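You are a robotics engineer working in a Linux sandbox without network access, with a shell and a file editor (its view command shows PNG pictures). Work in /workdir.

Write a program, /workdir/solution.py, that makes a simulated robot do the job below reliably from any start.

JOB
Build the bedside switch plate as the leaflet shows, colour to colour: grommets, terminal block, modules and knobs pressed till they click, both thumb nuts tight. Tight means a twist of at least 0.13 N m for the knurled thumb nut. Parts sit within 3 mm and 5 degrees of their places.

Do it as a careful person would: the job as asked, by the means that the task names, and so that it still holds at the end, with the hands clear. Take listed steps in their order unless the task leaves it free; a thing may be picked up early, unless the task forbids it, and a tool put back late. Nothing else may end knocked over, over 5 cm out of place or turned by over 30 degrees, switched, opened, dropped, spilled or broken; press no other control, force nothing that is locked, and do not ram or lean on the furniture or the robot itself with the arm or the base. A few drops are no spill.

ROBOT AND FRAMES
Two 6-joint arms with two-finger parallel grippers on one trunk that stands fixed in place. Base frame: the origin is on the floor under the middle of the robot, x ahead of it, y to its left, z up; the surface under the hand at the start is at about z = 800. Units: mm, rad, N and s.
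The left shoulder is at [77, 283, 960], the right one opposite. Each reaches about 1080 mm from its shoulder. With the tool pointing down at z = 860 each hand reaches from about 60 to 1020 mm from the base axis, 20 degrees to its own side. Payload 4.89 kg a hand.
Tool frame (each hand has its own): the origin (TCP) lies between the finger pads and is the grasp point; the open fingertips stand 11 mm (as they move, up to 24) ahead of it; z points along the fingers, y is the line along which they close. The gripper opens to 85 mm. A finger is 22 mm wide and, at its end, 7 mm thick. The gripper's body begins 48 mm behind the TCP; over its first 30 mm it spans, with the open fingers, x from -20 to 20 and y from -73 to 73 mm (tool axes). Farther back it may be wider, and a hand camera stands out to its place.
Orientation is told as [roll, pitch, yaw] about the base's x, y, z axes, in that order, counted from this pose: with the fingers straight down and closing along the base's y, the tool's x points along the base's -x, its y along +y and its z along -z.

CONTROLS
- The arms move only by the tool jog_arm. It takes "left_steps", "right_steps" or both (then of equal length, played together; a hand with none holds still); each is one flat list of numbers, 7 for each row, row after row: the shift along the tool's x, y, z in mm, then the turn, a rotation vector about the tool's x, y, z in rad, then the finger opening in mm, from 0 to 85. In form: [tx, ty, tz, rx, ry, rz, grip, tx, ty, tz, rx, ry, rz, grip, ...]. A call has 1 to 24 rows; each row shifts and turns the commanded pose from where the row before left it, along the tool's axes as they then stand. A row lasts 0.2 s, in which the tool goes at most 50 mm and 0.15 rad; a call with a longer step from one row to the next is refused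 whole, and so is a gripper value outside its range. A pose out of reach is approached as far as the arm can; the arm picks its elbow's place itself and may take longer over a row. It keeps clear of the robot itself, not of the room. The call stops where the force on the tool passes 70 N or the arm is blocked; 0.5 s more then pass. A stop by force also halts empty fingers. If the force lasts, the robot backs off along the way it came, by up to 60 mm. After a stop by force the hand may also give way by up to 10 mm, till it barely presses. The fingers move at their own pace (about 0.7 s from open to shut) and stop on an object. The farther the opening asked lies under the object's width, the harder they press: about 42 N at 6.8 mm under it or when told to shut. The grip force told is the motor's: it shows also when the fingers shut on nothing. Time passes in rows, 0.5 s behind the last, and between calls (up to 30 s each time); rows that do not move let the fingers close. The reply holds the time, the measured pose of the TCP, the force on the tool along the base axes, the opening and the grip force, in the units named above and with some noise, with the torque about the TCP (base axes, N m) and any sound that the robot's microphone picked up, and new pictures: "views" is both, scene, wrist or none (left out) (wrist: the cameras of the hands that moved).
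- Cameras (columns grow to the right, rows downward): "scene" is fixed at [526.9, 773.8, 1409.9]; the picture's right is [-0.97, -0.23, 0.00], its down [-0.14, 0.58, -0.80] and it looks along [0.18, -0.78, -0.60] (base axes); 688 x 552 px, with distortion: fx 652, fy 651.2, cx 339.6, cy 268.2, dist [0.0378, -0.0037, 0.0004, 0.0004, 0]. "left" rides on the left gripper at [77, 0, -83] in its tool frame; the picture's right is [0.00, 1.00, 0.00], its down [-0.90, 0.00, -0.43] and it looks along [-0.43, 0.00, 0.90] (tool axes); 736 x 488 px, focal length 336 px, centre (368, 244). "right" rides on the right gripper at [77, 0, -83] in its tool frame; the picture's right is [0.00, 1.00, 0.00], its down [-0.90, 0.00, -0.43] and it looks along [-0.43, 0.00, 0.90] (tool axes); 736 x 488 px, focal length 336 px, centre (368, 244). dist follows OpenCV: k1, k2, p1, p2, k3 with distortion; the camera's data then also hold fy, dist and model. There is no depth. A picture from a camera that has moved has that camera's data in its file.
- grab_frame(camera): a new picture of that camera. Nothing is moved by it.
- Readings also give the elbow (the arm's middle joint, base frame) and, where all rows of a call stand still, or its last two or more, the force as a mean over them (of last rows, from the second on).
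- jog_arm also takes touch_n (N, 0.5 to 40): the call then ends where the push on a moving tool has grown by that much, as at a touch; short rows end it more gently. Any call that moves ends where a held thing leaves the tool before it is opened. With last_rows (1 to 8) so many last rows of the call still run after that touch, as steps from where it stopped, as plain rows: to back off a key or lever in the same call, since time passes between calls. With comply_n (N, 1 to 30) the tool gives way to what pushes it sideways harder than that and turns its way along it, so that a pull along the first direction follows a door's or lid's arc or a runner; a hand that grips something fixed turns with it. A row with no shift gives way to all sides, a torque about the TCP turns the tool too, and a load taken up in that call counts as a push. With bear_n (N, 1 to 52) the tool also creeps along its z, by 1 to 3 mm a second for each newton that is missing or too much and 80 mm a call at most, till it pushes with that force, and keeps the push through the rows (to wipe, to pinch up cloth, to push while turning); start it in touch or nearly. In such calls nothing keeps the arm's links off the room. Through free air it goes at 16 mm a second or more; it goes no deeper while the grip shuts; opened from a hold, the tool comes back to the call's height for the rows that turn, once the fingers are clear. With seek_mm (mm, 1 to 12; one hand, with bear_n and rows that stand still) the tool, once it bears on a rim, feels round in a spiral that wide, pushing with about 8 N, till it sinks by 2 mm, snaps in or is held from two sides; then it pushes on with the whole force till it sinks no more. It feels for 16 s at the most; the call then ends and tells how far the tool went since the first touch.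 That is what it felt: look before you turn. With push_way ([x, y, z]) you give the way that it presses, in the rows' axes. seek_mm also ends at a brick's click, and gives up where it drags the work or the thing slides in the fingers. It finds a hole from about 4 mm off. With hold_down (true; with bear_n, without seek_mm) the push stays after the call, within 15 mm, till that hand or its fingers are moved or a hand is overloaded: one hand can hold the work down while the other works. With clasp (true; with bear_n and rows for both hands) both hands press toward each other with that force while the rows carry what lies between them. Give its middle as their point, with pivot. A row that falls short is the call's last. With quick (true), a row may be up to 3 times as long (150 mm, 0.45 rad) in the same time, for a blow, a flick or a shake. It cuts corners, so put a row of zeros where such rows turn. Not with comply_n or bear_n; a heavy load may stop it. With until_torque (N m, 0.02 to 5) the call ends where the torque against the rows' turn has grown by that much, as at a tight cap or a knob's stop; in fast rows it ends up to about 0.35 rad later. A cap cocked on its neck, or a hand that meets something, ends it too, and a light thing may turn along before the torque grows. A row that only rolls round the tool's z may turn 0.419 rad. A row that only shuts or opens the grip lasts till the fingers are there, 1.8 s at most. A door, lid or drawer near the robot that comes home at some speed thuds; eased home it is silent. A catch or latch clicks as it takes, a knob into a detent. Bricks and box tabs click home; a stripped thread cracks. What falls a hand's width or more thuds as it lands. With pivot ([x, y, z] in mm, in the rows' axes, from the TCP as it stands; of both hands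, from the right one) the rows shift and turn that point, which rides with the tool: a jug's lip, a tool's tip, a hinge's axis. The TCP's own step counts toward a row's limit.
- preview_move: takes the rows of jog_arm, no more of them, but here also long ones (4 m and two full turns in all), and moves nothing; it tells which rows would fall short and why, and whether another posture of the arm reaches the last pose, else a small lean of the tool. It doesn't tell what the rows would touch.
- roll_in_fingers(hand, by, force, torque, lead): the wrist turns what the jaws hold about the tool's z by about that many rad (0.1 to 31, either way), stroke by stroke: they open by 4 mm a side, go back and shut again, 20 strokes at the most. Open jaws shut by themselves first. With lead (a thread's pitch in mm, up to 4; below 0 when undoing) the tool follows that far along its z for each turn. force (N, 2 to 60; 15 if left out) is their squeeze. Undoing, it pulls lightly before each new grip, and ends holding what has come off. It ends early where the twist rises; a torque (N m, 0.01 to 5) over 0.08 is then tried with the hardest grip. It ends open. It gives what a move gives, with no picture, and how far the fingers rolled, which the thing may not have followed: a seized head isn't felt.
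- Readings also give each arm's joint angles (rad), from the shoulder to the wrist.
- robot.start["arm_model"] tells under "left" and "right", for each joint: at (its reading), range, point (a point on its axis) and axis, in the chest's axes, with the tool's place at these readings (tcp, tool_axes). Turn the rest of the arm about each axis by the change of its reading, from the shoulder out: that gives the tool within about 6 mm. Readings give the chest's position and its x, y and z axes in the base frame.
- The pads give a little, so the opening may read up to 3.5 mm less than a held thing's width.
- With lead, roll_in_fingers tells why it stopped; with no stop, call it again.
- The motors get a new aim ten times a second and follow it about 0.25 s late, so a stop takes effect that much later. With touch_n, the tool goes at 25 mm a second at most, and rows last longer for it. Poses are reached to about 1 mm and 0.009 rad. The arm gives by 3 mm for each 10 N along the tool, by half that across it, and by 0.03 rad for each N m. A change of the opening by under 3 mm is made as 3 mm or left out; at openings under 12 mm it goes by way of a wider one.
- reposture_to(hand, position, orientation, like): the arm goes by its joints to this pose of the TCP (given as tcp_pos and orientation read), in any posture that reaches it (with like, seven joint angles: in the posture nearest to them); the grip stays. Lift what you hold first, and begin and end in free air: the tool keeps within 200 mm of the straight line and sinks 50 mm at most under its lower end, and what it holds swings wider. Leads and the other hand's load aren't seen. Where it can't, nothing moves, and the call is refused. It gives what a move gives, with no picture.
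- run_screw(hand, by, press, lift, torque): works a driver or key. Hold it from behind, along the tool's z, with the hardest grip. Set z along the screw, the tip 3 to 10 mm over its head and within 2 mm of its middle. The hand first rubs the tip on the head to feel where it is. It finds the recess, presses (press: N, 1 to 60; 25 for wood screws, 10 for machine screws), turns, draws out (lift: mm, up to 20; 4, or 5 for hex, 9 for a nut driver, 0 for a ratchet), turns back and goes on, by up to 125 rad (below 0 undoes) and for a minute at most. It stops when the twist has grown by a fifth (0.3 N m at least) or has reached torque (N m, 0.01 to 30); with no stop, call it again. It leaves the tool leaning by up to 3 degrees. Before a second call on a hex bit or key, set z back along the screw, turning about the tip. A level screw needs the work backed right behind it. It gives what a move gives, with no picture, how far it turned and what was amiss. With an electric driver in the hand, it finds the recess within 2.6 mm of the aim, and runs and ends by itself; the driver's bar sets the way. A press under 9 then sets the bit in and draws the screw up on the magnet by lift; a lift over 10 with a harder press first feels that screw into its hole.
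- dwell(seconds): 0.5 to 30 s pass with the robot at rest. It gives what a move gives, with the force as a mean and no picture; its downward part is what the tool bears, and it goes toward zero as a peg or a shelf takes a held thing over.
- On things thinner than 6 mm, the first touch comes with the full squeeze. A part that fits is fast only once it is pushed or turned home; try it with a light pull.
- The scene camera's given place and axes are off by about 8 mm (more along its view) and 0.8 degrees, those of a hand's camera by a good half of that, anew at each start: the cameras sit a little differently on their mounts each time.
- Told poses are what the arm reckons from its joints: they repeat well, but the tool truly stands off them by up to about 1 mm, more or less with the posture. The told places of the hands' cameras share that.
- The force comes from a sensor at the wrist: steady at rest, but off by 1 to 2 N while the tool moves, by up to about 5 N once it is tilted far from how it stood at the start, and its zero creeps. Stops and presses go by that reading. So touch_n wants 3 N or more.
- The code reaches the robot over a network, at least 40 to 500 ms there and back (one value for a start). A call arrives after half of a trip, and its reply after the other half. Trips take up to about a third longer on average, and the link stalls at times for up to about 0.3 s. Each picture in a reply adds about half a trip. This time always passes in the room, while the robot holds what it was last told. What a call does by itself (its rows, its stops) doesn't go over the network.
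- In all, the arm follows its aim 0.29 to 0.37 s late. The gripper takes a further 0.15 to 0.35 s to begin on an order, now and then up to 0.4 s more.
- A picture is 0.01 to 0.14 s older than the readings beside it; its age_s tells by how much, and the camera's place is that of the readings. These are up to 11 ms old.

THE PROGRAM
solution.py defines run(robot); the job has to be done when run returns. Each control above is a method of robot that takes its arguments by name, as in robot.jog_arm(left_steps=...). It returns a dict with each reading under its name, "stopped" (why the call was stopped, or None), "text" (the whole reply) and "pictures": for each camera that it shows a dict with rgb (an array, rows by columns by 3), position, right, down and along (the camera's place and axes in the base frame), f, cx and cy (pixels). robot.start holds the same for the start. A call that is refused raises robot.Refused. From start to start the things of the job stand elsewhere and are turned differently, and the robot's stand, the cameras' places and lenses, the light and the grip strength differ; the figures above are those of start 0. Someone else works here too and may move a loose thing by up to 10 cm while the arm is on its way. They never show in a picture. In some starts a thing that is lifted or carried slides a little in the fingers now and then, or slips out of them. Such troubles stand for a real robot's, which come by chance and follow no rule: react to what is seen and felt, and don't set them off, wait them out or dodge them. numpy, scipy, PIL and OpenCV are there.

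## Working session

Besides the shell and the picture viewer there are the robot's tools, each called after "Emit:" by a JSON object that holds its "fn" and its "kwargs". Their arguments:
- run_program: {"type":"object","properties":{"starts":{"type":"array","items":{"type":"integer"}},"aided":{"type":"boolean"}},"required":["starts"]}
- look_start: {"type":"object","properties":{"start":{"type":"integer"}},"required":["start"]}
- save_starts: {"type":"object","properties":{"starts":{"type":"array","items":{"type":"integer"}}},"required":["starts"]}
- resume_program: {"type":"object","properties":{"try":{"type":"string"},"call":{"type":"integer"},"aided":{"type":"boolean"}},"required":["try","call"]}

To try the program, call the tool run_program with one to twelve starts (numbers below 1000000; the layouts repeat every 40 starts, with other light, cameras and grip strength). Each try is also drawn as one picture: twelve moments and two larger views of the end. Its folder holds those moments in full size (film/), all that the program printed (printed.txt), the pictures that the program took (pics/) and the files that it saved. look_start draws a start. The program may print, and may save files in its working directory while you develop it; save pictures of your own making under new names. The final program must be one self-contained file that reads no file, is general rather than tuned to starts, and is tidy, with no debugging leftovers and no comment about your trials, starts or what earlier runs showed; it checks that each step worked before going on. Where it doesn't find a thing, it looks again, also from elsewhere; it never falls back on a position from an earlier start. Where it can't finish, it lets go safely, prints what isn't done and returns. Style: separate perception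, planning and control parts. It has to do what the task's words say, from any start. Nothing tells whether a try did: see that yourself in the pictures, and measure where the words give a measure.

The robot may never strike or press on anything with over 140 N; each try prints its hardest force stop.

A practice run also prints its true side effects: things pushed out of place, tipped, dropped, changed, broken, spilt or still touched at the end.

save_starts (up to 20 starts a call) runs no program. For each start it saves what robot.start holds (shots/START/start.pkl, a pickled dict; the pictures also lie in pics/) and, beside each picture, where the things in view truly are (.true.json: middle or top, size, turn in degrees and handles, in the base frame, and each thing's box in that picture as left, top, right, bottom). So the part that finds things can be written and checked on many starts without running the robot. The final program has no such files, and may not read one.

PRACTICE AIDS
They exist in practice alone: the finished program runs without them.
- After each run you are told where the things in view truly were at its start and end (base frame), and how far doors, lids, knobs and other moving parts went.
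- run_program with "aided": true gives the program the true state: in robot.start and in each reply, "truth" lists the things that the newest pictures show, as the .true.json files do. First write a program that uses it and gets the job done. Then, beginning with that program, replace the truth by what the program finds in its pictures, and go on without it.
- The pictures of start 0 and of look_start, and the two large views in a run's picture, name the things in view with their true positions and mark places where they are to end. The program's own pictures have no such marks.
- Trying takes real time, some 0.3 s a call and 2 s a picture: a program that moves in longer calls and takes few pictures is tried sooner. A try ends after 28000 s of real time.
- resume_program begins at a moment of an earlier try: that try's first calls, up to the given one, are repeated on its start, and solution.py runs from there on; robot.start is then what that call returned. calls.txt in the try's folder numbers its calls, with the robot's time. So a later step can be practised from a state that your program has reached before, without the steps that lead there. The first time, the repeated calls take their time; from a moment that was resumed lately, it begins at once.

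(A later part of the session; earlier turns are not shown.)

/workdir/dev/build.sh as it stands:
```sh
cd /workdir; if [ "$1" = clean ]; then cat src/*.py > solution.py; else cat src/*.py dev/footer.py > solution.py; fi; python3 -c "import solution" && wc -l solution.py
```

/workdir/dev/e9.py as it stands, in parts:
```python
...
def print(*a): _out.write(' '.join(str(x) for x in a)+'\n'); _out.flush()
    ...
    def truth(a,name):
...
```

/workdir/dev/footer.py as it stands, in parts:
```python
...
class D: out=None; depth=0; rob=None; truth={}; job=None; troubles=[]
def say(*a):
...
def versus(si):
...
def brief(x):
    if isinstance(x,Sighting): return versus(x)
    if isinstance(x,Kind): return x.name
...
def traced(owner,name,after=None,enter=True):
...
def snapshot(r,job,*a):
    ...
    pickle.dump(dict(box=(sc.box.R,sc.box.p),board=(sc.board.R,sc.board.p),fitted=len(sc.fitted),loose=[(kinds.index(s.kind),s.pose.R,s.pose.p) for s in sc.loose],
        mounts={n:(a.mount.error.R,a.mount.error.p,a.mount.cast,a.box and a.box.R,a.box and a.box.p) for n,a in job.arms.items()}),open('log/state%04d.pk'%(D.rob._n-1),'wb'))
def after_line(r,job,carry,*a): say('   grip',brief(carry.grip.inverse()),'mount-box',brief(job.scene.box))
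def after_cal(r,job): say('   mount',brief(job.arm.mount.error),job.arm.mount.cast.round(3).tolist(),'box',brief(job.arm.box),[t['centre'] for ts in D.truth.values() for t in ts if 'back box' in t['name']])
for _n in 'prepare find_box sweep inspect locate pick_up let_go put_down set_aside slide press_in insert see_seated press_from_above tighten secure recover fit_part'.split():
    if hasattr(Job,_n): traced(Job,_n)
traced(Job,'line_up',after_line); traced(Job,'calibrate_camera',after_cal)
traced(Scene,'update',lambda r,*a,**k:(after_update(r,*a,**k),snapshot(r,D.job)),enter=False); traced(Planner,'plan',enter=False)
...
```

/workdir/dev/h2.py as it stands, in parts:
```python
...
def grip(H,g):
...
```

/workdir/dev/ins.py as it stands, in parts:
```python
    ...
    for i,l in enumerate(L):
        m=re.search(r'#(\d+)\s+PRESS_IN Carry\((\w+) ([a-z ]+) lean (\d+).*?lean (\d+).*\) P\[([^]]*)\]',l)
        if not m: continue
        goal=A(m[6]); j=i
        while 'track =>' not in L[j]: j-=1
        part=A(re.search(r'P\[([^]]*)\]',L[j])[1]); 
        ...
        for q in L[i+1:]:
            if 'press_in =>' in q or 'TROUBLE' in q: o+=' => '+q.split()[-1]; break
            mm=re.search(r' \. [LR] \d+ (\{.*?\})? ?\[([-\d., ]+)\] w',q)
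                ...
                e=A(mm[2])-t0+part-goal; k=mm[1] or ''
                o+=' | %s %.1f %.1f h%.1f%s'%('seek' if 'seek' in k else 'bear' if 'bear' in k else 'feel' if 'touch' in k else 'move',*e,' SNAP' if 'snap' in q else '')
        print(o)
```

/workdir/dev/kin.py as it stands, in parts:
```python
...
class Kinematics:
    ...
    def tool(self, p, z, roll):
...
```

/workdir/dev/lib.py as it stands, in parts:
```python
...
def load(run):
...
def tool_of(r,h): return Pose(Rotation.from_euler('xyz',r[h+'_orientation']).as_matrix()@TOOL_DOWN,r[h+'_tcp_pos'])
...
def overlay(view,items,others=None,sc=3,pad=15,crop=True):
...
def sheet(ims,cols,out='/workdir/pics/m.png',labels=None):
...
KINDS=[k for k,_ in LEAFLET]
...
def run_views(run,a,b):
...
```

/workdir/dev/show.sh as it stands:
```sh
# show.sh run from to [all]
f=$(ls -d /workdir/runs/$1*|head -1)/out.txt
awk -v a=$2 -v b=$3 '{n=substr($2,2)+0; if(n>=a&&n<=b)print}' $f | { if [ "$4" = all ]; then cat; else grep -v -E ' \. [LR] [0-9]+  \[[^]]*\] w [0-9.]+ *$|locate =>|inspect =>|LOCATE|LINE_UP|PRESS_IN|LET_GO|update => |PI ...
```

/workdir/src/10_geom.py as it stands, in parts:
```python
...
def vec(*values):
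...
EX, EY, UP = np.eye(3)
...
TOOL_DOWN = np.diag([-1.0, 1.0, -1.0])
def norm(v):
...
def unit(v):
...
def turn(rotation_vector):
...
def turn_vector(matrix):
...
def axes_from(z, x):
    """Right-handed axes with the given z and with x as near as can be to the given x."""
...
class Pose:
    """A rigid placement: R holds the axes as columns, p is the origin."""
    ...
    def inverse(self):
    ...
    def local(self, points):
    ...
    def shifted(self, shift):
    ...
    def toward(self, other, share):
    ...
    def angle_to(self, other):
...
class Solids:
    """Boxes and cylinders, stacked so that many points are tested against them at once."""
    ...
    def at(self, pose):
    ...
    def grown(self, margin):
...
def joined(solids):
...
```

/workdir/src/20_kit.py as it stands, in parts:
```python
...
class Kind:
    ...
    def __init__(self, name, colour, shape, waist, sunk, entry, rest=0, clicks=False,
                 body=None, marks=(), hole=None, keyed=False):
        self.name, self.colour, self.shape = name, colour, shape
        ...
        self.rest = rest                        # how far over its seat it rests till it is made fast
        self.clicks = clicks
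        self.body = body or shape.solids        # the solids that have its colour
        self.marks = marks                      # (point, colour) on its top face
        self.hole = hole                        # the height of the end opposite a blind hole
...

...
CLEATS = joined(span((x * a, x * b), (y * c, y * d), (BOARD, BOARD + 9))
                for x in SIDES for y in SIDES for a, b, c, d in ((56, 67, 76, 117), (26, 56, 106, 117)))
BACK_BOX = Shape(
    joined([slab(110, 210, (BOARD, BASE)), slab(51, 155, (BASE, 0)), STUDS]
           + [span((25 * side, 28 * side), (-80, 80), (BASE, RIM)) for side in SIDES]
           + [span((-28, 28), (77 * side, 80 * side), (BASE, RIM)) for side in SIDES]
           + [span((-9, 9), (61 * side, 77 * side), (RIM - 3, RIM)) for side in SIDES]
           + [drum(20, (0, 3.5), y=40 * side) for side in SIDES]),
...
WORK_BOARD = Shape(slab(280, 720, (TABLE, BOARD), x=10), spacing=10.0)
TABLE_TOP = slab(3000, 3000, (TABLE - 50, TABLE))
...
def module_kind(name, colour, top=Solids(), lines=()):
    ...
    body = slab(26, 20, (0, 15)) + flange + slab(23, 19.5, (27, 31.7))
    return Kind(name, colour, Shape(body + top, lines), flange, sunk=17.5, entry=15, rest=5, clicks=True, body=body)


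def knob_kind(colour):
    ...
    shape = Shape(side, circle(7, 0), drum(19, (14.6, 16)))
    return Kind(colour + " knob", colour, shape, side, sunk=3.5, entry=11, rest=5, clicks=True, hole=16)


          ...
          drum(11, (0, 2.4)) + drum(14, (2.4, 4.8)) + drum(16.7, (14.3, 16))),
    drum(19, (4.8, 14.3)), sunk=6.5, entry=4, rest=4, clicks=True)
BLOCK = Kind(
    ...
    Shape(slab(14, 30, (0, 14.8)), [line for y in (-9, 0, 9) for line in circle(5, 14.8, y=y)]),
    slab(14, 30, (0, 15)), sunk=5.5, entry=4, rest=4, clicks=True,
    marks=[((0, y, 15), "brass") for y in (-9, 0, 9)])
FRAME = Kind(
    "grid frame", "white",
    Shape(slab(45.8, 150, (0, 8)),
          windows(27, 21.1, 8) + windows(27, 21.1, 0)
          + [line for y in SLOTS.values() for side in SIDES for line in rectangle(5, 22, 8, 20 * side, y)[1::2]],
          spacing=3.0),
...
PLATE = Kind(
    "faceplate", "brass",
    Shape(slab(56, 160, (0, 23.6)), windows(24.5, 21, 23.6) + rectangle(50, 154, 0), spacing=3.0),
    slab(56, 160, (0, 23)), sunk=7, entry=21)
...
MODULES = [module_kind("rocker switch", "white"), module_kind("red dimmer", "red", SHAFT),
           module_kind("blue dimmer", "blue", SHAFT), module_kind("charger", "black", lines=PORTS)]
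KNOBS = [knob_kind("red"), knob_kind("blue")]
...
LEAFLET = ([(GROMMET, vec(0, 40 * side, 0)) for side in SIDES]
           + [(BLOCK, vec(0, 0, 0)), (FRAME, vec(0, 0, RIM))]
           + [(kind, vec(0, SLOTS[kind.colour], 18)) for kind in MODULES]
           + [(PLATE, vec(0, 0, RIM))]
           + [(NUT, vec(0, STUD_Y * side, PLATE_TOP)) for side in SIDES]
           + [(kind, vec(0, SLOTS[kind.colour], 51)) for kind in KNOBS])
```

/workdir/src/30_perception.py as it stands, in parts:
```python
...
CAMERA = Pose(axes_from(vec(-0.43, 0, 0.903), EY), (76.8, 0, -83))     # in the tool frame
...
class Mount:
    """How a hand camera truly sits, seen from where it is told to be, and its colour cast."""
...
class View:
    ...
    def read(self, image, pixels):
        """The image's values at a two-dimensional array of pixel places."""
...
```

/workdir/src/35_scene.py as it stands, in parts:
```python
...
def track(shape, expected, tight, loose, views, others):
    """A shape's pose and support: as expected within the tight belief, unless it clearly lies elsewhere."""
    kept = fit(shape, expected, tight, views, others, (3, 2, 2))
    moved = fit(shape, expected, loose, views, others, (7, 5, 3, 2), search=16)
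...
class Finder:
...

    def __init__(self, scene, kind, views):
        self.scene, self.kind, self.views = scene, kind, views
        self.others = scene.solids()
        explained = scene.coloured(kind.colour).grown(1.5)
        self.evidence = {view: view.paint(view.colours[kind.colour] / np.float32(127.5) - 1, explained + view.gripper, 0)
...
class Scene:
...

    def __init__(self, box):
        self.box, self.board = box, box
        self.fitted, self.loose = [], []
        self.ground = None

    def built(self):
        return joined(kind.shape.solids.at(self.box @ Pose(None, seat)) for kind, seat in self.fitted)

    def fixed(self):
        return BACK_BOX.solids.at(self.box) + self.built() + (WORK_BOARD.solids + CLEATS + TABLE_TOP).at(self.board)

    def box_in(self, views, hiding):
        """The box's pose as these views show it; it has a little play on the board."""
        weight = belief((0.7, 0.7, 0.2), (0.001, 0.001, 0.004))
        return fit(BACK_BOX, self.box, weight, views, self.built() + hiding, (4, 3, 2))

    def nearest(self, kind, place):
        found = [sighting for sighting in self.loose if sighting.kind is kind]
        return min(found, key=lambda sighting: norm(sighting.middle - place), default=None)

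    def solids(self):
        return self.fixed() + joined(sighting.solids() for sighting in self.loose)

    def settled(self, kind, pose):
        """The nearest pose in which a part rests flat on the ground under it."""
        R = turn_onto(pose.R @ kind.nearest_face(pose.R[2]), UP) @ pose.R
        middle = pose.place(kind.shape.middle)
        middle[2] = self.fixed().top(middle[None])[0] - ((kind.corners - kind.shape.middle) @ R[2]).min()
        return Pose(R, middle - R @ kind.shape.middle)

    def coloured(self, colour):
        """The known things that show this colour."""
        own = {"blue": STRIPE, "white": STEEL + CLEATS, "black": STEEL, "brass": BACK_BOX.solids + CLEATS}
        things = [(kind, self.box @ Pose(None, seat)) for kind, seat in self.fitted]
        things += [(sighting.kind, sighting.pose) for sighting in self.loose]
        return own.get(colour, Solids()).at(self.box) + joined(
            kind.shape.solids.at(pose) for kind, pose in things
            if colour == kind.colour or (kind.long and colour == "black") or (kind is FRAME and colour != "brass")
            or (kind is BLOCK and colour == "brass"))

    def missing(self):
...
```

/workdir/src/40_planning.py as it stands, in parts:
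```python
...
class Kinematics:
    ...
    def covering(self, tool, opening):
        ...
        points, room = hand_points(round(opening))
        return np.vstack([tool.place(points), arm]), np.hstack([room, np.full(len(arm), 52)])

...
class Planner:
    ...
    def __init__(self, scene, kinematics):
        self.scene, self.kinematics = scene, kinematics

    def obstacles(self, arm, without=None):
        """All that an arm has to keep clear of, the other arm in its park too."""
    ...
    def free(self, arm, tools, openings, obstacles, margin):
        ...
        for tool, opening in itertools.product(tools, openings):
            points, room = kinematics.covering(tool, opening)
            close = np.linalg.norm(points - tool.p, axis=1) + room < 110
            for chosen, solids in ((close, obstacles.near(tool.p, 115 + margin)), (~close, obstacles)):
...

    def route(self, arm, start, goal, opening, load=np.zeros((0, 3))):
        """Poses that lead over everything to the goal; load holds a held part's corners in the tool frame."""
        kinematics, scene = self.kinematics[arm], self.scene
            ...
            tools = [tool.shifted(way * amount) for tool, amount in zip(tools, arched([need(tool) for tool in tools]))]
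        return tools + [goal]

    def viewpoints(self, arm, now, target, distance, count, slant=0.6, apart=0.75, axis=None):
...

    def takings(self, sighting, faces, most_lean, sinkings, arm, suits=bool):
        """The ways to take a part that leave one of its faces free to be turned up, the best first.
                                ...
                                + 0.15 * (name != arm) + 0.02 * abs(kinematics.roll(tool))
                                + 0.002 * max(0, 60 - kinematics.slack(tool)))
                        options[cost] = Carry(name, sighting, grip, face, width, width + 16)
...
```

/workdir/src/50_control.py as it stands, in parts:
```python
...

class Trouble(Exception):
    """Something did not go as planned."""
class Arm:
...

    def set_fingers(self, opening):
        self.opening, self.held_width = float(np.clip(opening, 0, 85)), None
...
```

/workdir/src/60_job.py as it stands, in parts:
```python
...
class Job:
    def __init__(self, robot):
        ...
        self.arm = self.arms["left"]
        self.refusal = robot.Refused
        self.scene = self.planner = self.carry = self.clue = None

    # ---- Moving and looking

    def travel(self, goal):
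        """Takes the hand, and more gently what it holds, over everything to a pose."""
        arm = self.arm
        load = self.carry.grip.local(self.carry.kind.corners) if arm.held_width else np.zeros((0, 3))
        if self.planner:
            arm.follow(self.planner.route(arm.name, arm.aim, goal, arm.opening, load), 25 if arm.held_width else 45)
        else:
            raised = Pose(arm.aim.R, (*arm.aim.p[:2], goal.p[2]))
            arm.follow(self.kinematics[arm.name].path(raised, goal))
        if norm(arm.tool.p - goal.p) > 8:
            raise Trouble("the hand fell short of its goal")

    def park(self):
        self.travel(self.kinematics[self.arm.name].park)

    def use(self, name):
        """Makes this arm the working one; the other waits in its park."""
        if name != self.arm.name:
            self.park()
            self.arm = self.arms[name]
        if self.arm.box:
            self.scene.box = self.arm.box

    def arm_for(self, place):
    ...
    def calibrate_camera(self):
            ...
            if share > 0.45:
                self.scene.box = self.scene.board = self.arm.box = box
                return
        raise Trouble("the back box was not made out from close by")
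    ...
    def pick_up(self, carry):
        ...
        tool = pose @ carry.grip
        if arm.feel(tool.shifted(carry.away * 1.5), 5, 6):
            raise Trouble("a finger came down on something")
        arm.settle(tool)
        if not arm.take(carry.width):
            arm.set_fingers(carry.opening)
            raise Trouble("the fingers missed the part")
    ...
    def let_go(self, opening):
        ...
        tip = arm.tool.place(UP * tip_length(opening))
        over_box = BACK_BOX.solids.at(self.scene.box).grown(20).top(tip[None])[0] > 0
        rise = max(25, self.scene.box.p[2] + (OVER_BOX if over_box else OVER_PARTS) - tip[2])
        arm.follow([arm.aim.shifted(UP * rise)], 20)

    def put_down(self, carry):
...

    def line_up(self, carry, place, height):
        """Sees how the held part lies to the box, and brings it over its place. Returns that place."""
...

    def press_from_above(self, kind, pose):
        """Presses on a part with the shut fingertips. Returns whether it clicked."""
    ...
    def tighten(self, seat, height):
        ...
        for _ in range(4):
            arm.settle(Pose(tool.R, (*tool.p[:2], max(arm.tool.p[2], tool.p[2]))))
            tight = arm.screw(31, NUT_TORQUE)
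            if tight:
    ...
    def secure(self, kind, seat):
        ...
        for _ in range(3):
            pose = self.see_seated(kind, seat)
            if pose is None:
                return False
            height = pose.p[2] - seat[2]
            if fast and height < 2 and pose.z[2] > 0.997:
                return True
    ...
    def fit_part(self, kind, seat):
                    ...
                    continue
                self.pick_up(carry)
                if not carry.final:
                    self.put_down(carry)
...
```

View /workdir/pics/m.png

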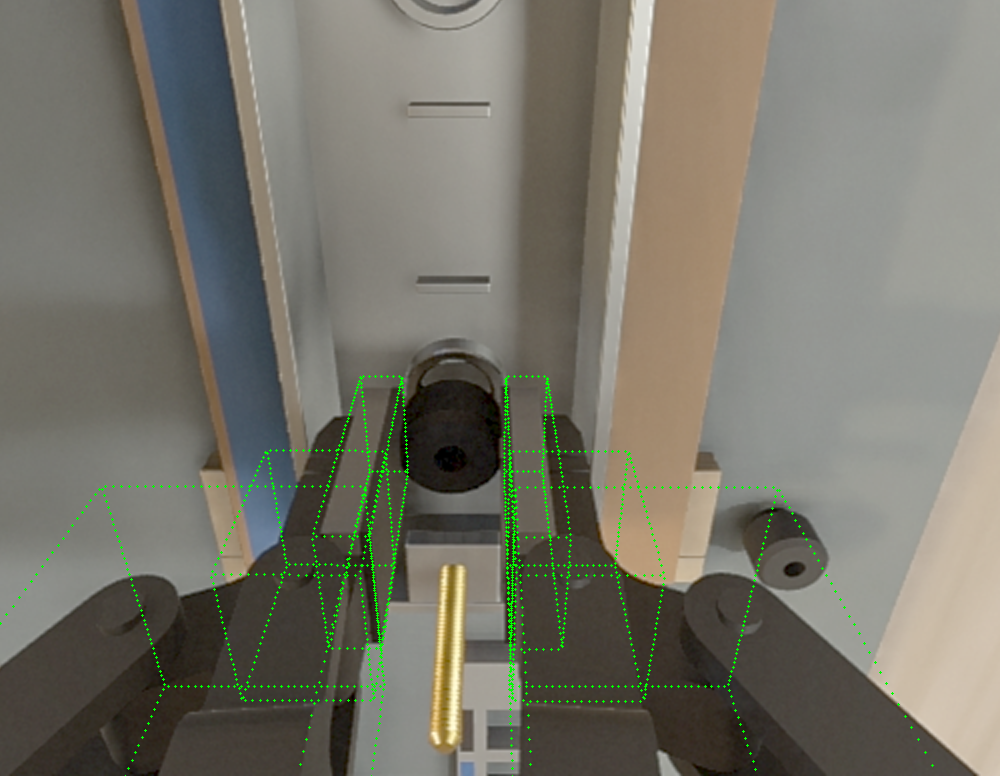

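```bash
cd /workdir; python3 - <<'E'
exec(open('/workdir/dev/lib.py').read())
d='runs/018_start2'; box=vec(699.5,39.8,833.3); last=None
for i in range(88,95):
    n,k,r=pickle.load(open(d+'/log/%04d.pkl'%i,'rb'))
    if n!='jog_arm': continue
    S=np.array(k['right_steps']).reshape(-1,7); t=tool_of(r,'right')
    if last:
        T=last; out=[]
        for s in S:
            T=T@Pose(turn(s[3:6]),s[:3]); out.append((T.p-box).round().tolist()+[s[6]])
        print(i,out,'->',(t.p-box).round(1))
    print([l for l in r['text'].split('\n') if not l.startswith(('left','right_','chest'))])
    last=t
E
```

```text
['time: 175.7', "right joints allow a turn about the tool's z of: [4.014, -1.92]", "stopped in row 6 (right hand): the force on the tool changed by as much as was asked; the commanded pose now lies on the row's line, as far along as the tool got"]
89 [[1.0, 39.0, 32.0, np.float64(11.0)], [1.0, 39.0, 32.0, np.float64(11.0)], [1.0, 39.0, 32.0, np.float64(11.0)], [1.0, 39.0, 32.0, np.float64(11.0)], [1.0, 39.0, 32.0, np.float64(11.0)], [1.0, 39.0, 32.0, np.float64(11.0)], [1.0, 39.0, 32.0, np.float64(11.0)]] -> [ 0.9 39.5 28.9]
['time: 177.9', "right joints allow a turn about the tool's z of: [4.014, -1.92]", 'heard: snap']
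90 [[1.0, 40.0, 29.0, np.float64(27.0)]] -> [ 1.1 39.5 29.1]
['time: 180.2', "right joints allow a turn about the tool's z of: [4.014, -1.92]"]
91 [[1.0, 39.0, 46.0, np.float64(27.0)], [1.0, 39.0, 62.0, np.float64(27.0)], [1.0, 39.0, 79.0, np.float64(27.0)], [1.0, 39.0, 95.0, np.float64(27.0)]] -> [ 0.8 39.3 78.1]
['time: 181.7', "right joints allow a turn about the tool's z of: [4.014, -1.92]"]
92 [[-33.0, 66.0, 82.0, np.float64(85.0)], [-66.0, 93.0, 82.0, np.float64(85.0)], [-83.0, 107.0, 69.0, np.float64(85.0)]] -> [-82.9 107.   68.7]
['time: 183.9', "right joints allow a turn about the tool's z of: [4.014, -2.094]"]
94 [[-82.0, 107.0, 82.0, np.float64(85.0)], [-82.0, 106.0, 82.0, np.float64(85.0)], [-82.0, 106.0, 82.0, np.float64(85.0)], [-81.0, 105.0, 82.0, np.float64(85.0)], [-81.0, 105.0, 82.0, np.float64(85.0)], [-80.0, 105.0, 82.0, np.float64(85.0)], [-80.0, 104.0, 82.0, np.float64(85.0)], [-80.0, 104.0, 82.0, np.float64(85.0)], [-79.0, 104.0, 82.0, np.float64(85.0)], [-79.0, 103.0, 82.0, np.float64(85.0)], [-79.0, 103.0, 82.0, np.float64(85.0)], [-78.0, 102.0, 82.0, np.float64(85.0)], [-78.0, 102.0, 77.0, np.float64(85.0)], [-77.0, 102.0, 73.0, np.float64(85.0)], [-77.0, 101.0, 69.0, np.float64(85.0)]] -> [-76.9 101.5  68.4]
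['time: 187.9', "right joints allow a turn about the tool's z of: [2.443, -3.665]"]
```

```bash
cd /workdir; cat > dev/t24.py <<'E'
exec(open('/workdir/dev/lib.py').read())
import re
ims=[];lab=[]
for run in ('018_start0','018_start2','018_start3'):
    L=open(f'runs/{run}/out.txt').read().split('\n')
    for i,l in enumerate(L):
        m=re.search(r'#(\d+)\s+LINE_UP Carry\(\w+ ([a-z ]+) lean',l)
        if not m or not any(w in m[2] for w in sys.argv[1:]): continue
        n=int(m[1])+1; sc,V=run_views(run,n,n); kind=[k for k in KINDS if k.name==m[2]][0]
        sc.fitted=LEAFLET[:KINDS.index(kind)]
        q=re.search(r'P\[([^]]*)\] r\[([^]]*)\]',L[i+1]); part=Pose(turn(np.radians(vec(*map(float,q[2].split())))),vec(*map(float,q[1].split())))
        hide=kind.shape.solids.at(part).grown(1)
        kept=fit(BACK_BOX,sc.box,belief((0.7,0.7,0.2),(0.001,0.001,0.004)),V,sc.built()+hide,(4,3,2))
        box,sh=track(BACK_BOX,sc.box,belief((0.7,0.7,0.2),(0.001,0.001,0.004)),belief((8,8,0.5),(.002,.002,.02)),V,sc.built()+hide); sc.box=box
        host=FRAME if kind in MODULES else MODULES[1+KNOBS.index(kind)]; seat=[s for k,s in LEAFLET if k is host][0]
        sc.fitted=[f for f in sc.fitted if f[0] is not host]
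        p=fit(host.shape,box@Pose(None,seat),belief((1,1,.2),(.001,.001,.01)),V,sc.fixed()+hide,(4,3,2))
        rel=box.inverse()@p
        print(run,n,m[2],'box',box.p,'kept %.2f'%support(BACK_BOX,kept,V,sc.built()+hide),'%.2f'%sh,'host',rel.p-seat,np.degrees(turn_vector(rel.R))[2].round(2),'sup %.2f'%support(host.shape,p,V,sc.fixed()+hide))
        ims.append(overlay(V[0],[(host.shape,p)],sc.fixed()+hide,sc=330)); lab.append(str(n))
sheet(ims[-12:],4,labels=lab[-12:])
E
python3 dev/t24.py rocker dimmer charger; python3 dev/t24.py knob
```

```text
018_start0 247 rocker switch box [749.32  91.32 831.65] kept 0.70 0.81 host [ 0.24 -0.53  0.29] -0.24 sup 0.85
018_start0 254 rocker switch box [749.59  91.69 831.56] kept 0.70 0.79 host [ 0.13 -1.12  0.37] -0.23 sup 0.87
018_start0 317 red dimmer box [751.03  90.97 832.03] kept 0.67 0.74 host [-0.21  0.23  0.02] -0.0 sup 0.71
018_start0 324 red dimmer box [750.88  90.43 832.09] kept 0.65 0.78 host [-0.55  0.39  0.28] 0.07 sup 0.72
018_start0 358 blue dimmer box [750.82  90.89 832.02] kept 0.78 0.85 host [0.82 0.71 0.22] 0.08 sup 0.81
018_start0 365 blue dimmer box [750.83  90.79 832.16] kept 0.72 0.79 host [0.56 0.79 0.2 ] -0.09 sup 0.77
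018_start0 445 charger box [750.08  90.93 831.46] kept 0.63 0.69 host [0.73 0.29 0.19] 0.04 sup 0.79
018_start0 452 charger box [750.33  91.05 831.4 ] kept 0.63 0.70 host [0.68 0.4  0.2 ] 0.07 sup 0.78
018_start2 264 rocker switch box [699.25  40.05 833.4 ] kept 0.60 0.70 host [-0.13 -0.46  0.07] 0.01 sup 0.76
018_start2 271 rocker switch box [699.23  40.1  833.31] kept 0.60 0.72 host [-0.33 -0.32  0.19] 0.08 sup 0.74
018_start2 323 red dimmer box [699.09  40.16 833.35] kept 0.74 0.77 host [0.81 0.85 0.19] 0.01 sup 0.83
018_start2 329 red dimmer box [698.89  40.1  833.47] kept 0.65 0.75 host [0.72 0.88 0.26] -0.05 sup 0.78
018_start2 365 blue dimmer box [699.04  40.14 833.36] kept 0.78 0.85 host [0.91 0.29 0.19] 0.11 sup 0.82
018_start2 369 blue dimmer box [698.9   40.4  833.46] kept 0.74 0.81 host [0.79 0.34 0.2 ] -0.01 sup 0.81
018_start2 467 charger box [698.85  40.17 833.37] kept 0.85 0.88 host [0.87 1.58 0.29] 0.06 sup 0.73
018_start2 471 charger box [698.83  41.42 833.4 ] kept 0.82 0.85 host [ 0.63 -0.    0.1 ] -0.13 sup 0.79
018_start3 241 rocker switch box [748.47 -10.99 833.19] kept 0.74 0.86 host [ 0.77 -1.97  0.28] -0.13 sup 0.89
018_start3 248 rocker switch box [748.55  -9.95 833.33] kept 0.71 0.84 host [ 0.67 -0.26 -0.07] -0.13 sup 0.53
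018_start3 307 red dimmer box [748.09  -9.9  832.64] kept 0.74 0.80 host [0.77 0.94 0.15] -0.09 sup 0.46
018_start3 314 red dimmer box [747.95 -12.17 832.6 ] kept 0.67 0.83 host [ 0.72 -0.94  0.32] 0.05 sup 0.81
018_start3 350 blue dimmer box [747.8  -12.6  833.06] kept 0.65 0.72 host [-0.29  0.64  0.19] 0.44 sup 0.83
018_start3 353 blue dimmer box [748.06 -12.53 833.11] kept 0.27 0.71 host [-0.34  0.6   0.23] 0.41 sup 0.78
018_start3 555 charger box [744.62 -15.13 832.96] kept 0.24 0.73 host [-0.25 -0.73  0.09] -0.48 sup 0.81
018_start3 558 charger box [744.95 -14.91 832.87] kept 0.20 0.74 host [-0.32 -0.87  0.18] -0.47 sup 0.81
018_start2 908 red knob box [700.01  39.81 833.2 ] kept 0.88 0.88 host [ 0.65 -0.28  0.01] 0.16 sup 0.60
018_start2 911 red knob box [699.92  39.81 833.25] kept 0.89 0.89 host [ 0.64 -0.39  0.01] -0.04 sup 0.68
018_start2 932 blue knob box [700.67  42.77 833.26] kept 0.63 0.88 host [ 0.39 -1.44 -0.01] -0.0 sup 0.68
018_start2 935 blue knob box [700.56  42.67 833.23] kept 0.61 0.88 host [ 0.54 -1.53 -0.01] 0.03 sup 0.61
```

View /workdir/pics/m.png

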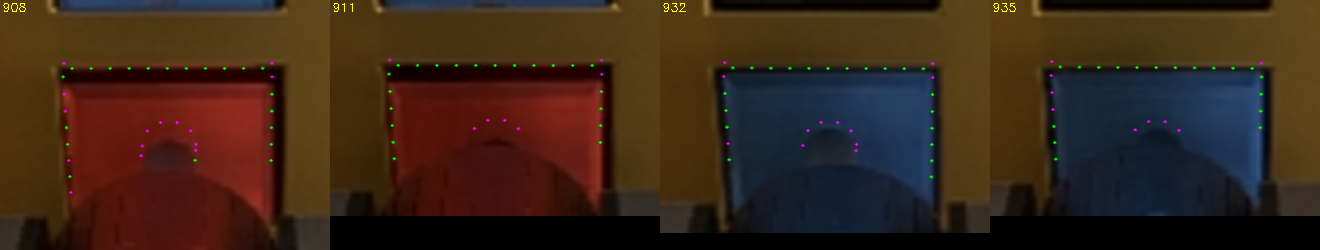

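```bash
cd /workdir; python3 - <<'E'
def sub(f,pairs):
    s=open(f).read()
    for a,b in pairs:
        assert s.count(a)==1,(f,a,s.count(a))
        s=s.replace(a,b)
    open(f,'w').write(s)
def between(f,a,b,new):
    s=open(f).read(); i=s.index(a); j=s.index(b,i) if b else len(s); open(f,'w').write(s[:i]+new+s[j:])
open('/workdir/dev/ed.py','w').write('''def sub(f,*pairs):
    f=[x for x in __import__('glob').glob('/workdir/src/'+f+'*')][0]; s=open(f).read()
    for a,b in zip(pairs[::2],pairs[1::2]):
        assert s.count(a)==1,(f,a,s.count(a))
        s=s.replace(a,b)
    open(f,'w').write(s)
def between(f,a,b,new):
    f=[x for x in __import__('glob').glob('/workdir/src/'+f+'*')][0]
    s=open(f).read(); i=s.index(a); j=s.index(b,i) if b else len(s); open(f,'w').write(s[:i]+new+s[j:])
''')
exec(open('/workdir/dev/ed.py').read())
# kit
sub('20','body=None, marks=(), hole=None, keyed=False):','host=None, body=None, marks=(), hole=None, keyed=False):',
 "        self.clicks = clicks\n","        self.clicks = clicks\n        self.host = host                        # the loosely fitted part that sets where it goes\n",
 "sunk=17.5, entry=15, rest=5, clicks=True, body=body)","sunk=17.5, entry=15, rest=4, clicks=True,\n                host=FRAME, body=body)",
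 "sunk=3.5, entry=11, rest=5, clicks=True, hole=16)","sunk=3.5, entry=11, rest=6.5, clicks=True, host=PLATE, hole=16)",
 "sunk=6.5, entry=4, rest=4, clicks=True)","sunk=7.5, entry=5, rest=1, clicks=True)",
 "sunk=5.5, entry=4, rest=4, clicks=True,","sunk=5.5, entry=7, rest=2, clicks=True,")
# control
between('50','class Trouble','    def set_fingers','''GIVE = 0.55     # mm by which the commanded pose leads the tool for each newton that it bears


class Trouble(Exception):
    """Something did not go as planned."""


class Arm:
    """Moves one arm and its gripper, and keeps their readings and the commanded pose (the aim)."""

    def __init__(self, robot, name):
        self.robot, self.name = robot, name
        self.mount = Mount()
        self.bias, self.clicks, self.held_width = np.zeros(3), 0, None
        self.note(robot.start)
        self.bias = robot.start["pictures"][name]["position"] - self.tool.place(CAMERA.p)
        self.note(robot.start)
        self.aim, self.opening = self.tool, min(85.0, self.width)

    def note(self, reply):
        axes = Rotation.from_euler("xyz", reply[self.name + "_orientation"]).as_matrix() @ TOOL_DOWN
        self.tool = Pose(axes, reply[self.name + "_tcp_pos"] + self.bias)
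        self.width, self.force = reply[self.name + "_gripper_width"], vec(*reply[self.name + "_wrist_force"])
        self.clicks += "snap" in str(reply.get("heard")) or "click" in str(reply.get("heard"))
        return reply

    def play(self, rows, **options):
        """Plays rows, each a pose in the frame of the one before. Returns why they were stopped, if so."""
        steps = [float(value) for row in rows for value in (*row.p, *turn_vector(row.R), self.opening)]
        stopped = self.note(self.robot.jog_arm(**{self.name + "_steps": steps}, **options))["stopped"]
        end = functools.reduce(Pose.__matmul__, rows, self.aim)
        way = unit(end.p - self.aim.p)
        if stopped:
            end = end.shifted(way * (way @ (self.tool.p - end.p)))
        astray = norm(end.p - self.tool.p) > 2.5 or end.angle_to(self.tool) > 0.02
        self.aim = end.toward(self.tool, 1 if astray else 0.3 * norm(way))
        if self.held_width and (self.width < self.held_width - 4 or "left the tool" in str(stopped)):
            self.held_width = None
            raise Trouble("the part slipped from the fingers")
        if stopped and not options:
            raise Trouble("the hand met something")
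        return stopped

    def follow(self, poses, step=45, **options):
        """Leads the tool through the poses, step mm a row at most. Returns whether it was stopped."""
        poses = list(poses)
        while poses:
            rows, last = [], self.aim
            while poses and len(rows) < 24:
                if len(poses) > 1 and self.rows_between(last, poses[1], step) == 1:
                    if norm(np.cross(poses[0].p - last.p, unit(poses[1].p - last.p))) < 2:
                        poses.pop(0)
                count = self.rows_between(last, poses[0], step)
                pose = last.toward(poses[0], 1 / count) if count > 1 else poses.pop(0)
                rows.append(last.inverse() @ pose)
                last = pose
            if self.play(rows, **options):
                return True
        return False

    @staticmethod
    def rows_between(a, b, step):
        return max(1, math.ceil(max(norm(b.p - a.p) / step, a.angle_to(b) / 0.14)))

    def feel(self, pose, step=2.5, force=4.5):
        """Goes slowly toward a pose. Returns whether it touched something first."""
        return self.follow([pose], step, touch_n=force)

    def settle(self, pose):
        """Feels its way to a pose near by till the readings agree with it. Returns whether it touched."""
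        for _ in range(3):
            if self.feel(pose, 5, 6):
                return True
            if norm((pose.p - self.tool.p) * (1, 1, 0.5)) < 0.65 and pose.angle_to(self.tool) < 0.01:
                break
        return False

    def rise(self, height, step=20):
        self.follow([self.tool.shifted(UP * height)], step)

    def bear(self, force, shift=np.zeros(3), **options):
        """Presses straight down for a moment, or all through a level shift, and eases off again."""
        count, before = max(7, math.ceil(norm(shift) / 5)), self.force[2]
        self.play([Pose(None, shift @ self.tool.R / count)] * count,
                  bear_n=force, push_way=[float(value) for value in -self.tool.R[2]], **options)
        self.aim = self.tool.shifted(-UP * GIVE * max(0, self.force[2] - before))
        self.rise(0)

''')
# scene
between('35','    def __init__(self, box):','    def nearest(','''    def __init__(self, box):
        self.box, self.board = box, box
        self.fitted, self.loose = [], []
        self.ground = None

    def built(self, without=None):
        return joined(kind.shape.solids.at(self.box @ Pose(None, seat))
                      for kind, seat in self.fitted if kind is not without)

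    def fixed(self):
        return BACK_BOX.solids.at(self.box) + self.built() + (WORK_BOARD.solids + CLEATS + TABLE_TOP).at(self.board)

    def holder(self, kind, views, hiding):
        """Follows the box, which may have slid, in these views; returns the frame of this kind's seats."""
        box, _ = track(BACK_BOX, self.box, belief((1, 1, 0.3), (0.002, 0.002, 0.006)),
                       belief((8, 8, 2), (0.01, 0.01, 0.03)), views, self.built() + hiding)
        level = Pose(axes_from(self.box.z, box.R[:, 0]), (*box.p[:2], self.box.p[2]))
        self.box, self.board = level, level @ self.box.inverse() @ self.board
        if not kind.host:
            return box
        seat = Pose(None, dict(self.fitted)[kind.host])
        others = BACK_BOX.solids.at(box) + self.built(kind.host) + hiding
        host = fit(kind.host.shape, box @ seat, belief((1, 1, 0.2), (0.001, 0.001, 0.01)), views, others, (4, 3, 2))
        return host @ seat.inverse()

    def seated(self, kind, seat, views):
        """The part in or just over its place as these views show it, in the box's frame; or None."""
        shape = kind.shape
        box = self.holder(kind, views, shape.solids.at(self.box @ Pose(None, seat)).grown(2))
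        self.survey(views)
        finder, found = Finder(self, kind, views, masked=False), []
        for height in np.arange(0, kind.entry + 1, 3):
            pose = fit(shape, box @ Pose(None, seat + UP * height), belief((1, 1, 2), (0.03, 0.03, 0.02)), views, finder.others)
            sighting = finder.judged(pose, views, 0)
            sighting.pose = box.inverse() @ pose
            x, y, z = sighting.pose.p - seat
            if math.hypot(x, y) < 2.8 and z > -2 and sighting.pose.z[2] > 0.97 and sighting.edges > 0.3 and sighting.fill > 0.3:
                found.append(sighting)
        return max(found, key=lambda sighting: sighting.edges, default=None)

''')
sub('35','''    def __init__(self, scene, kind, views):''','''    def __init__(self, scene, kind, views, masked=True):''',
 "explained = scene.coloured(kind.colour).grown(1.5)","explained = scene.coloured(kind.colour).grown(1.5) if masked else Solids()",
 "kept = fit(shape, expected, tight, views, others, (3, 2, 2))","kept = fit(shape, expected, tight, views, others, (4, 3, 2, 2))")
# planning
sub('40',"np.hstack([room, np.full(len(arm), 52)])","np.hstack([room, np.repeat([52, 60, 85, 85], 5)])",
 "        self.scene, self.kinematics = scene, kinematics\n","        self.scene, self.kinematics = scene, kinematics\n        self.failed = []                        # tool poses in which a grip went wrong\n",
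 "def route(self, arm, start, goal, opening, load=np.zeros((0, 3))):","def route(self, arm, start, goal, openings, load):",
 '''            points, room = kinematics.covering(tool, opening)
            return np.vstack([points, tool.place(load)]), np.hstack([room, np.zeros(len(load))])''',
 '''            points, rooms = zip(*(kinematics.covering(tool, opening) for opening in openings))
            return np.vstack([*points, tool.place(load)]), np.hstack([*rooms, np.zeros(len(load))])''',
 "        return tools + [goal]\n","        return tools\n",
 '"""Poses that lead over everything to the goal; load holds a held part\'s corners in the tool frame."""','"""Poses from over the start to over the goal; load holds a held part\'s corners in the tool frame."""',
 "+ 0.002 * max(0, 60 - kinematics.slack(tool)))","+ 0.002 * max(0, 60 - kinematics.slack(tool)) + self.failures_like(tool))",
 "    def takings(self",'''    def failures_like(self, tool):
        return sum(norm(tool.p - other.p) < 25 and (np.abs((tool.R * other.R).sum(0)) > 0.93).all() for other in self.failed)

    def takings(self''')
# job
between('60','    def travel(','    def park(','''    def travel(self, goal):
        """Takes the hand, and more gently what it holds, over everything to a pose."""
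        arm, step = self.arm, 25 if self.arm.held_width else 45
        if self.planner:
            load = self.carry.grip.local(self.carry.kind.corners) if arm.held_width else np.zeros((0, 3))
            way = self.planner.route(arm.name, arm.aim, goal, (arm.width, arm.opening), load)
        else:
            way = self.kinematics[arm.name].path(Pose(arm.aim.R, (*arm.aim.p[:2], goal.p[2])), goal)
        if norm(way[0].p - arm.aim.p) > 6:
            arm.follow(way[:1], step)
        if norm(way[-1].p - goal.p) > 6:
            arm.follow(way, step)
            way = []
        arm.follow(way + [goal], step)
        if norm(arm.tool.p - goal.p) > 8:
            raise Trouble("the hand fell short of its goal")

''')
sub('60','''            self.arm = self.arms[name]
        if self.arm.box:
            self.scene.box = self.arm.box
''','''            self.arm = self.arms[name]
            if self.scene:
                self.scene.box.p[2] = self.floors.get(name, self.scene.box.p[2])
''',
"self.scene.box = self.scene.board = self.arm.box = box\n","self.scene.box, self.scene.board, self.floors[self.arm.name] = box, Pose(box.R, box.p), box.p[2]\n",
"        self.refusal = robot.Refused\n","        self.refusal = robot.Refused\n        self.floors = {}                        # the height of the box's floor as each arm reckons it\n",
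'''        if arm.feel(tool.shifted(carry.away * 1.5), 5, 6):
            raise Trouble("a finger came down on something")
        arm.settle(tool)
''','''        if arm.feel(tool.shifted(carry.away * 1.5), 5, 6):
            raise Trouble("a finger came down on something")
        if arm.settle(tool):
            arm.rise(1)
''',
"        arm.follow([arm.aim.shifted(UP * rise)], 20)\n","        arm.rise(height)\n","        rise = max(25,","        height = max(25,",
"BACK_BOX.solids.at(self.scene.box).grown(20).top(tip[None])[0] > 0","BACK_BOX.solids.at(self.scene.box).grown(20).top(tip[None])[0] > 0",
)
between('60','    def line_up(','    def press_from_above(','''    def line_up(self, carry, place):
        """Sees how the held part lies to its place, and brings it straight over it. Returns that place."""
        arm, shape = self.arm, carry.kind.shape
        view = arm.look()
        axes = view.tool.R
        part, _ = track(shape, view.tool @ carry.grip.inverse(), belief((0.5, 0.2, 0.3), (0.003, 0.01, 0.003), axes),
                        belief((3, 0.3, 3), (0.005, 0.2, 0.005), axes), [view], Solids())
        carry.grip = part.inverse() @ view.tool
        goal = self.scene.holder(carry.kind, [view], shape.solids.at(part).grown(1)) @ place
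        if not self.planner.seats(carry, goal, -3):
            raise Trouble("the part has shifted too far in the fingers")
        arm.settle(goal.shifted(UP * (part.p[2] - goal.p[2])) @ carry.grip)
        return goal

    def height_over(self, goal):
        return (self.arm.tool @ self.carry.grip.inverse()).p[2] - goal.p[2]

    def enter(self, carry, goal, seek):
        """Lowers the held part into its place, feeling round so far for it. Returns whether it went in."""
        arm, inside = self.arm, carry.kind.rest + 2.3
        below = goal.shifted(-UP * 4) @ carry.grip
        arm.feel(below)
        for options in [{}, {"seek_mm": seek}] if seek else [{}]:
            height = self.height_over(goal)
            if height > inside:
                arm.bear(10, **options)
                if inside < self.height_over(goal) < height - 2:
                    arm.feel(arm.tool.shifted(-UP * (self.height_over(goal) + 4)))
        return self.height_over(goal) < inside

    def insert(self, carry):
        """Brings the held part to its place, presses it home and lets go. Returns whether it clicked."""
        arm, kind, clicks = self.arm, carry.kind, self.arm.clicks
        place = self.scene.box.inverse() @ carry.goal
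        high, low = OVER_BOX - place.p[2], kind.entry + 5
        self.travel(carry.goal.shifted(UP * high) @ carry.grip)
        goal = self.line_up(carry, place)
        if arm.feel(goal.shifted(UP * low) @ carry.grip, 5, 6):
            arm.rise(6)
        for seek in (0, 3, 4, 4):
            goal = self.line_up(carry, place)
            if self.enter(carry, goal, seek) or arm.clicks > clicks:
                break
            arm.rise(max(5, low - self.height_over(goal)), 5)
        else:
            raise Trouble("the part did not go in")
        for force in (PRESS, HARD_PRESS) if kind.clicks else [8]:
            if arm.clicks == clicks:
                arm.bear(force)
        self.let_go(carry.width + 8)
        return kind.clicks and arm.clicks > clicks

    def see_seated(self, kind, seat):
        """Looks at a part that is in or just over its place. Returns it, in the box's frame, or None."""
        top = self.scene.box.place(seat + UP * (kind.shape.high[2] + kind.rest + 3))
        self.use(self.arm_for(top))
        return self.scene.seated(kind, seat, self.look_at(top, 200 if kind.long else 160, 2))

''')
sub('60','''            pose = self.see_seated(kind, seat)
            if pose is None:
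                return False
            height = pose.p[2] - seat[2]
''','''            sighting = self.see_seated(kind, seat)
            if not sighting:
                return False
            pose, height = sighting.pose, sighting.pose.p[2] - seat[2]
''',
'''                self.pick_up(carry)
''','''                self.planner.failed.append(sighting.pose @ carry.grip)
                self.pick_up(carry)
                self.planner.failed.pop()
''',
'''            arm.settle(Pose(tool.R, (*tool.p[:2], max(arm.tool.p[2], tool.p[2]))))
''','''            arm.settle(Pose(tool.R, (*tool.p[:2], max(arm.tool.p[2], tool.p[2]))))
''')
s=open('/workdir/dev/footer.py').read()
s=s.replace("a.mount.cast,a.box and a.box.R,a.box and a.box.p)","a.mount.cast)").replace("brief(job.arm.box)","brief(job.scene.box)").replace(" press_in "," enter ")
s=s.replace("def after_line(r,job,carry,*a): say('   grip',brief(carry.grip.inverse()),'mount-box',brief(job.scene.box))","""def boxtruth(): return [(t['centre'],t['tilt']) for ts in D.truth.values() for t in ts if 'back box' in t['name']]
def after_line(r,job,carry,*a): say('   grip',brief(carry.grip.inverse()),'box',brief(job.scene.box),boxtruth())
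def after_fit(r,job,kind,seat):
    say('STEP',kind.name,r); snapshot(r,job)""")
s=s.replace("traced(Job,'line_up',after_line);","traced(Job,'fit_part',after_fit); traced(Job,'line_up',after_line);").replace(" recover fit_part'"," recover'")
s=s.replace("    if isinstance(x,Sighting): return versus(x)","    if isinstance(x,Sighting): return versus(x) if x.pose.p[2]>500 else 'in box %s e %.2f f %.2f'%(brief(x.pose),x.edges,x.fill)")
open('/workdir/dev/footer.py','w').write(s)
s=open('/workdir/dev/ins.py').read()
s=s.replace("PRESS_IN Carry","ENTER Carry").replace("if 'press_in =>' in q or 'TROUBLE' in q:","if 'LET_GO' in q or 'enter => False' in q or 'TROUBLE' in q:").replace("while 'track =>' not in L[j]: j-=1","while 'LINE_UP' not in L[j]: j-=1\n        j+=1")
s=s.replace("o+=' | %s %.1f %.1f h%.1f%s'","if k: o+=' | %s %.1f %.1f h%.1f%s'").replace("'bear' if 'bear' in k","'b'+k[11:-1] if 'bear' in k")
open('/workdir/dev/ins.py','w').write(s)
E
sed -i 's/PRESS_IN/ENTER/' dev/show.sh; grep -n "box.p\[2\] = " src/*.py; bash dev/build.sh
```

```text
src/60_job.py:50:                self.scene.box.p[2] = self.floors.get(name, self.scene.box.p[2])
1974 solution.py
```

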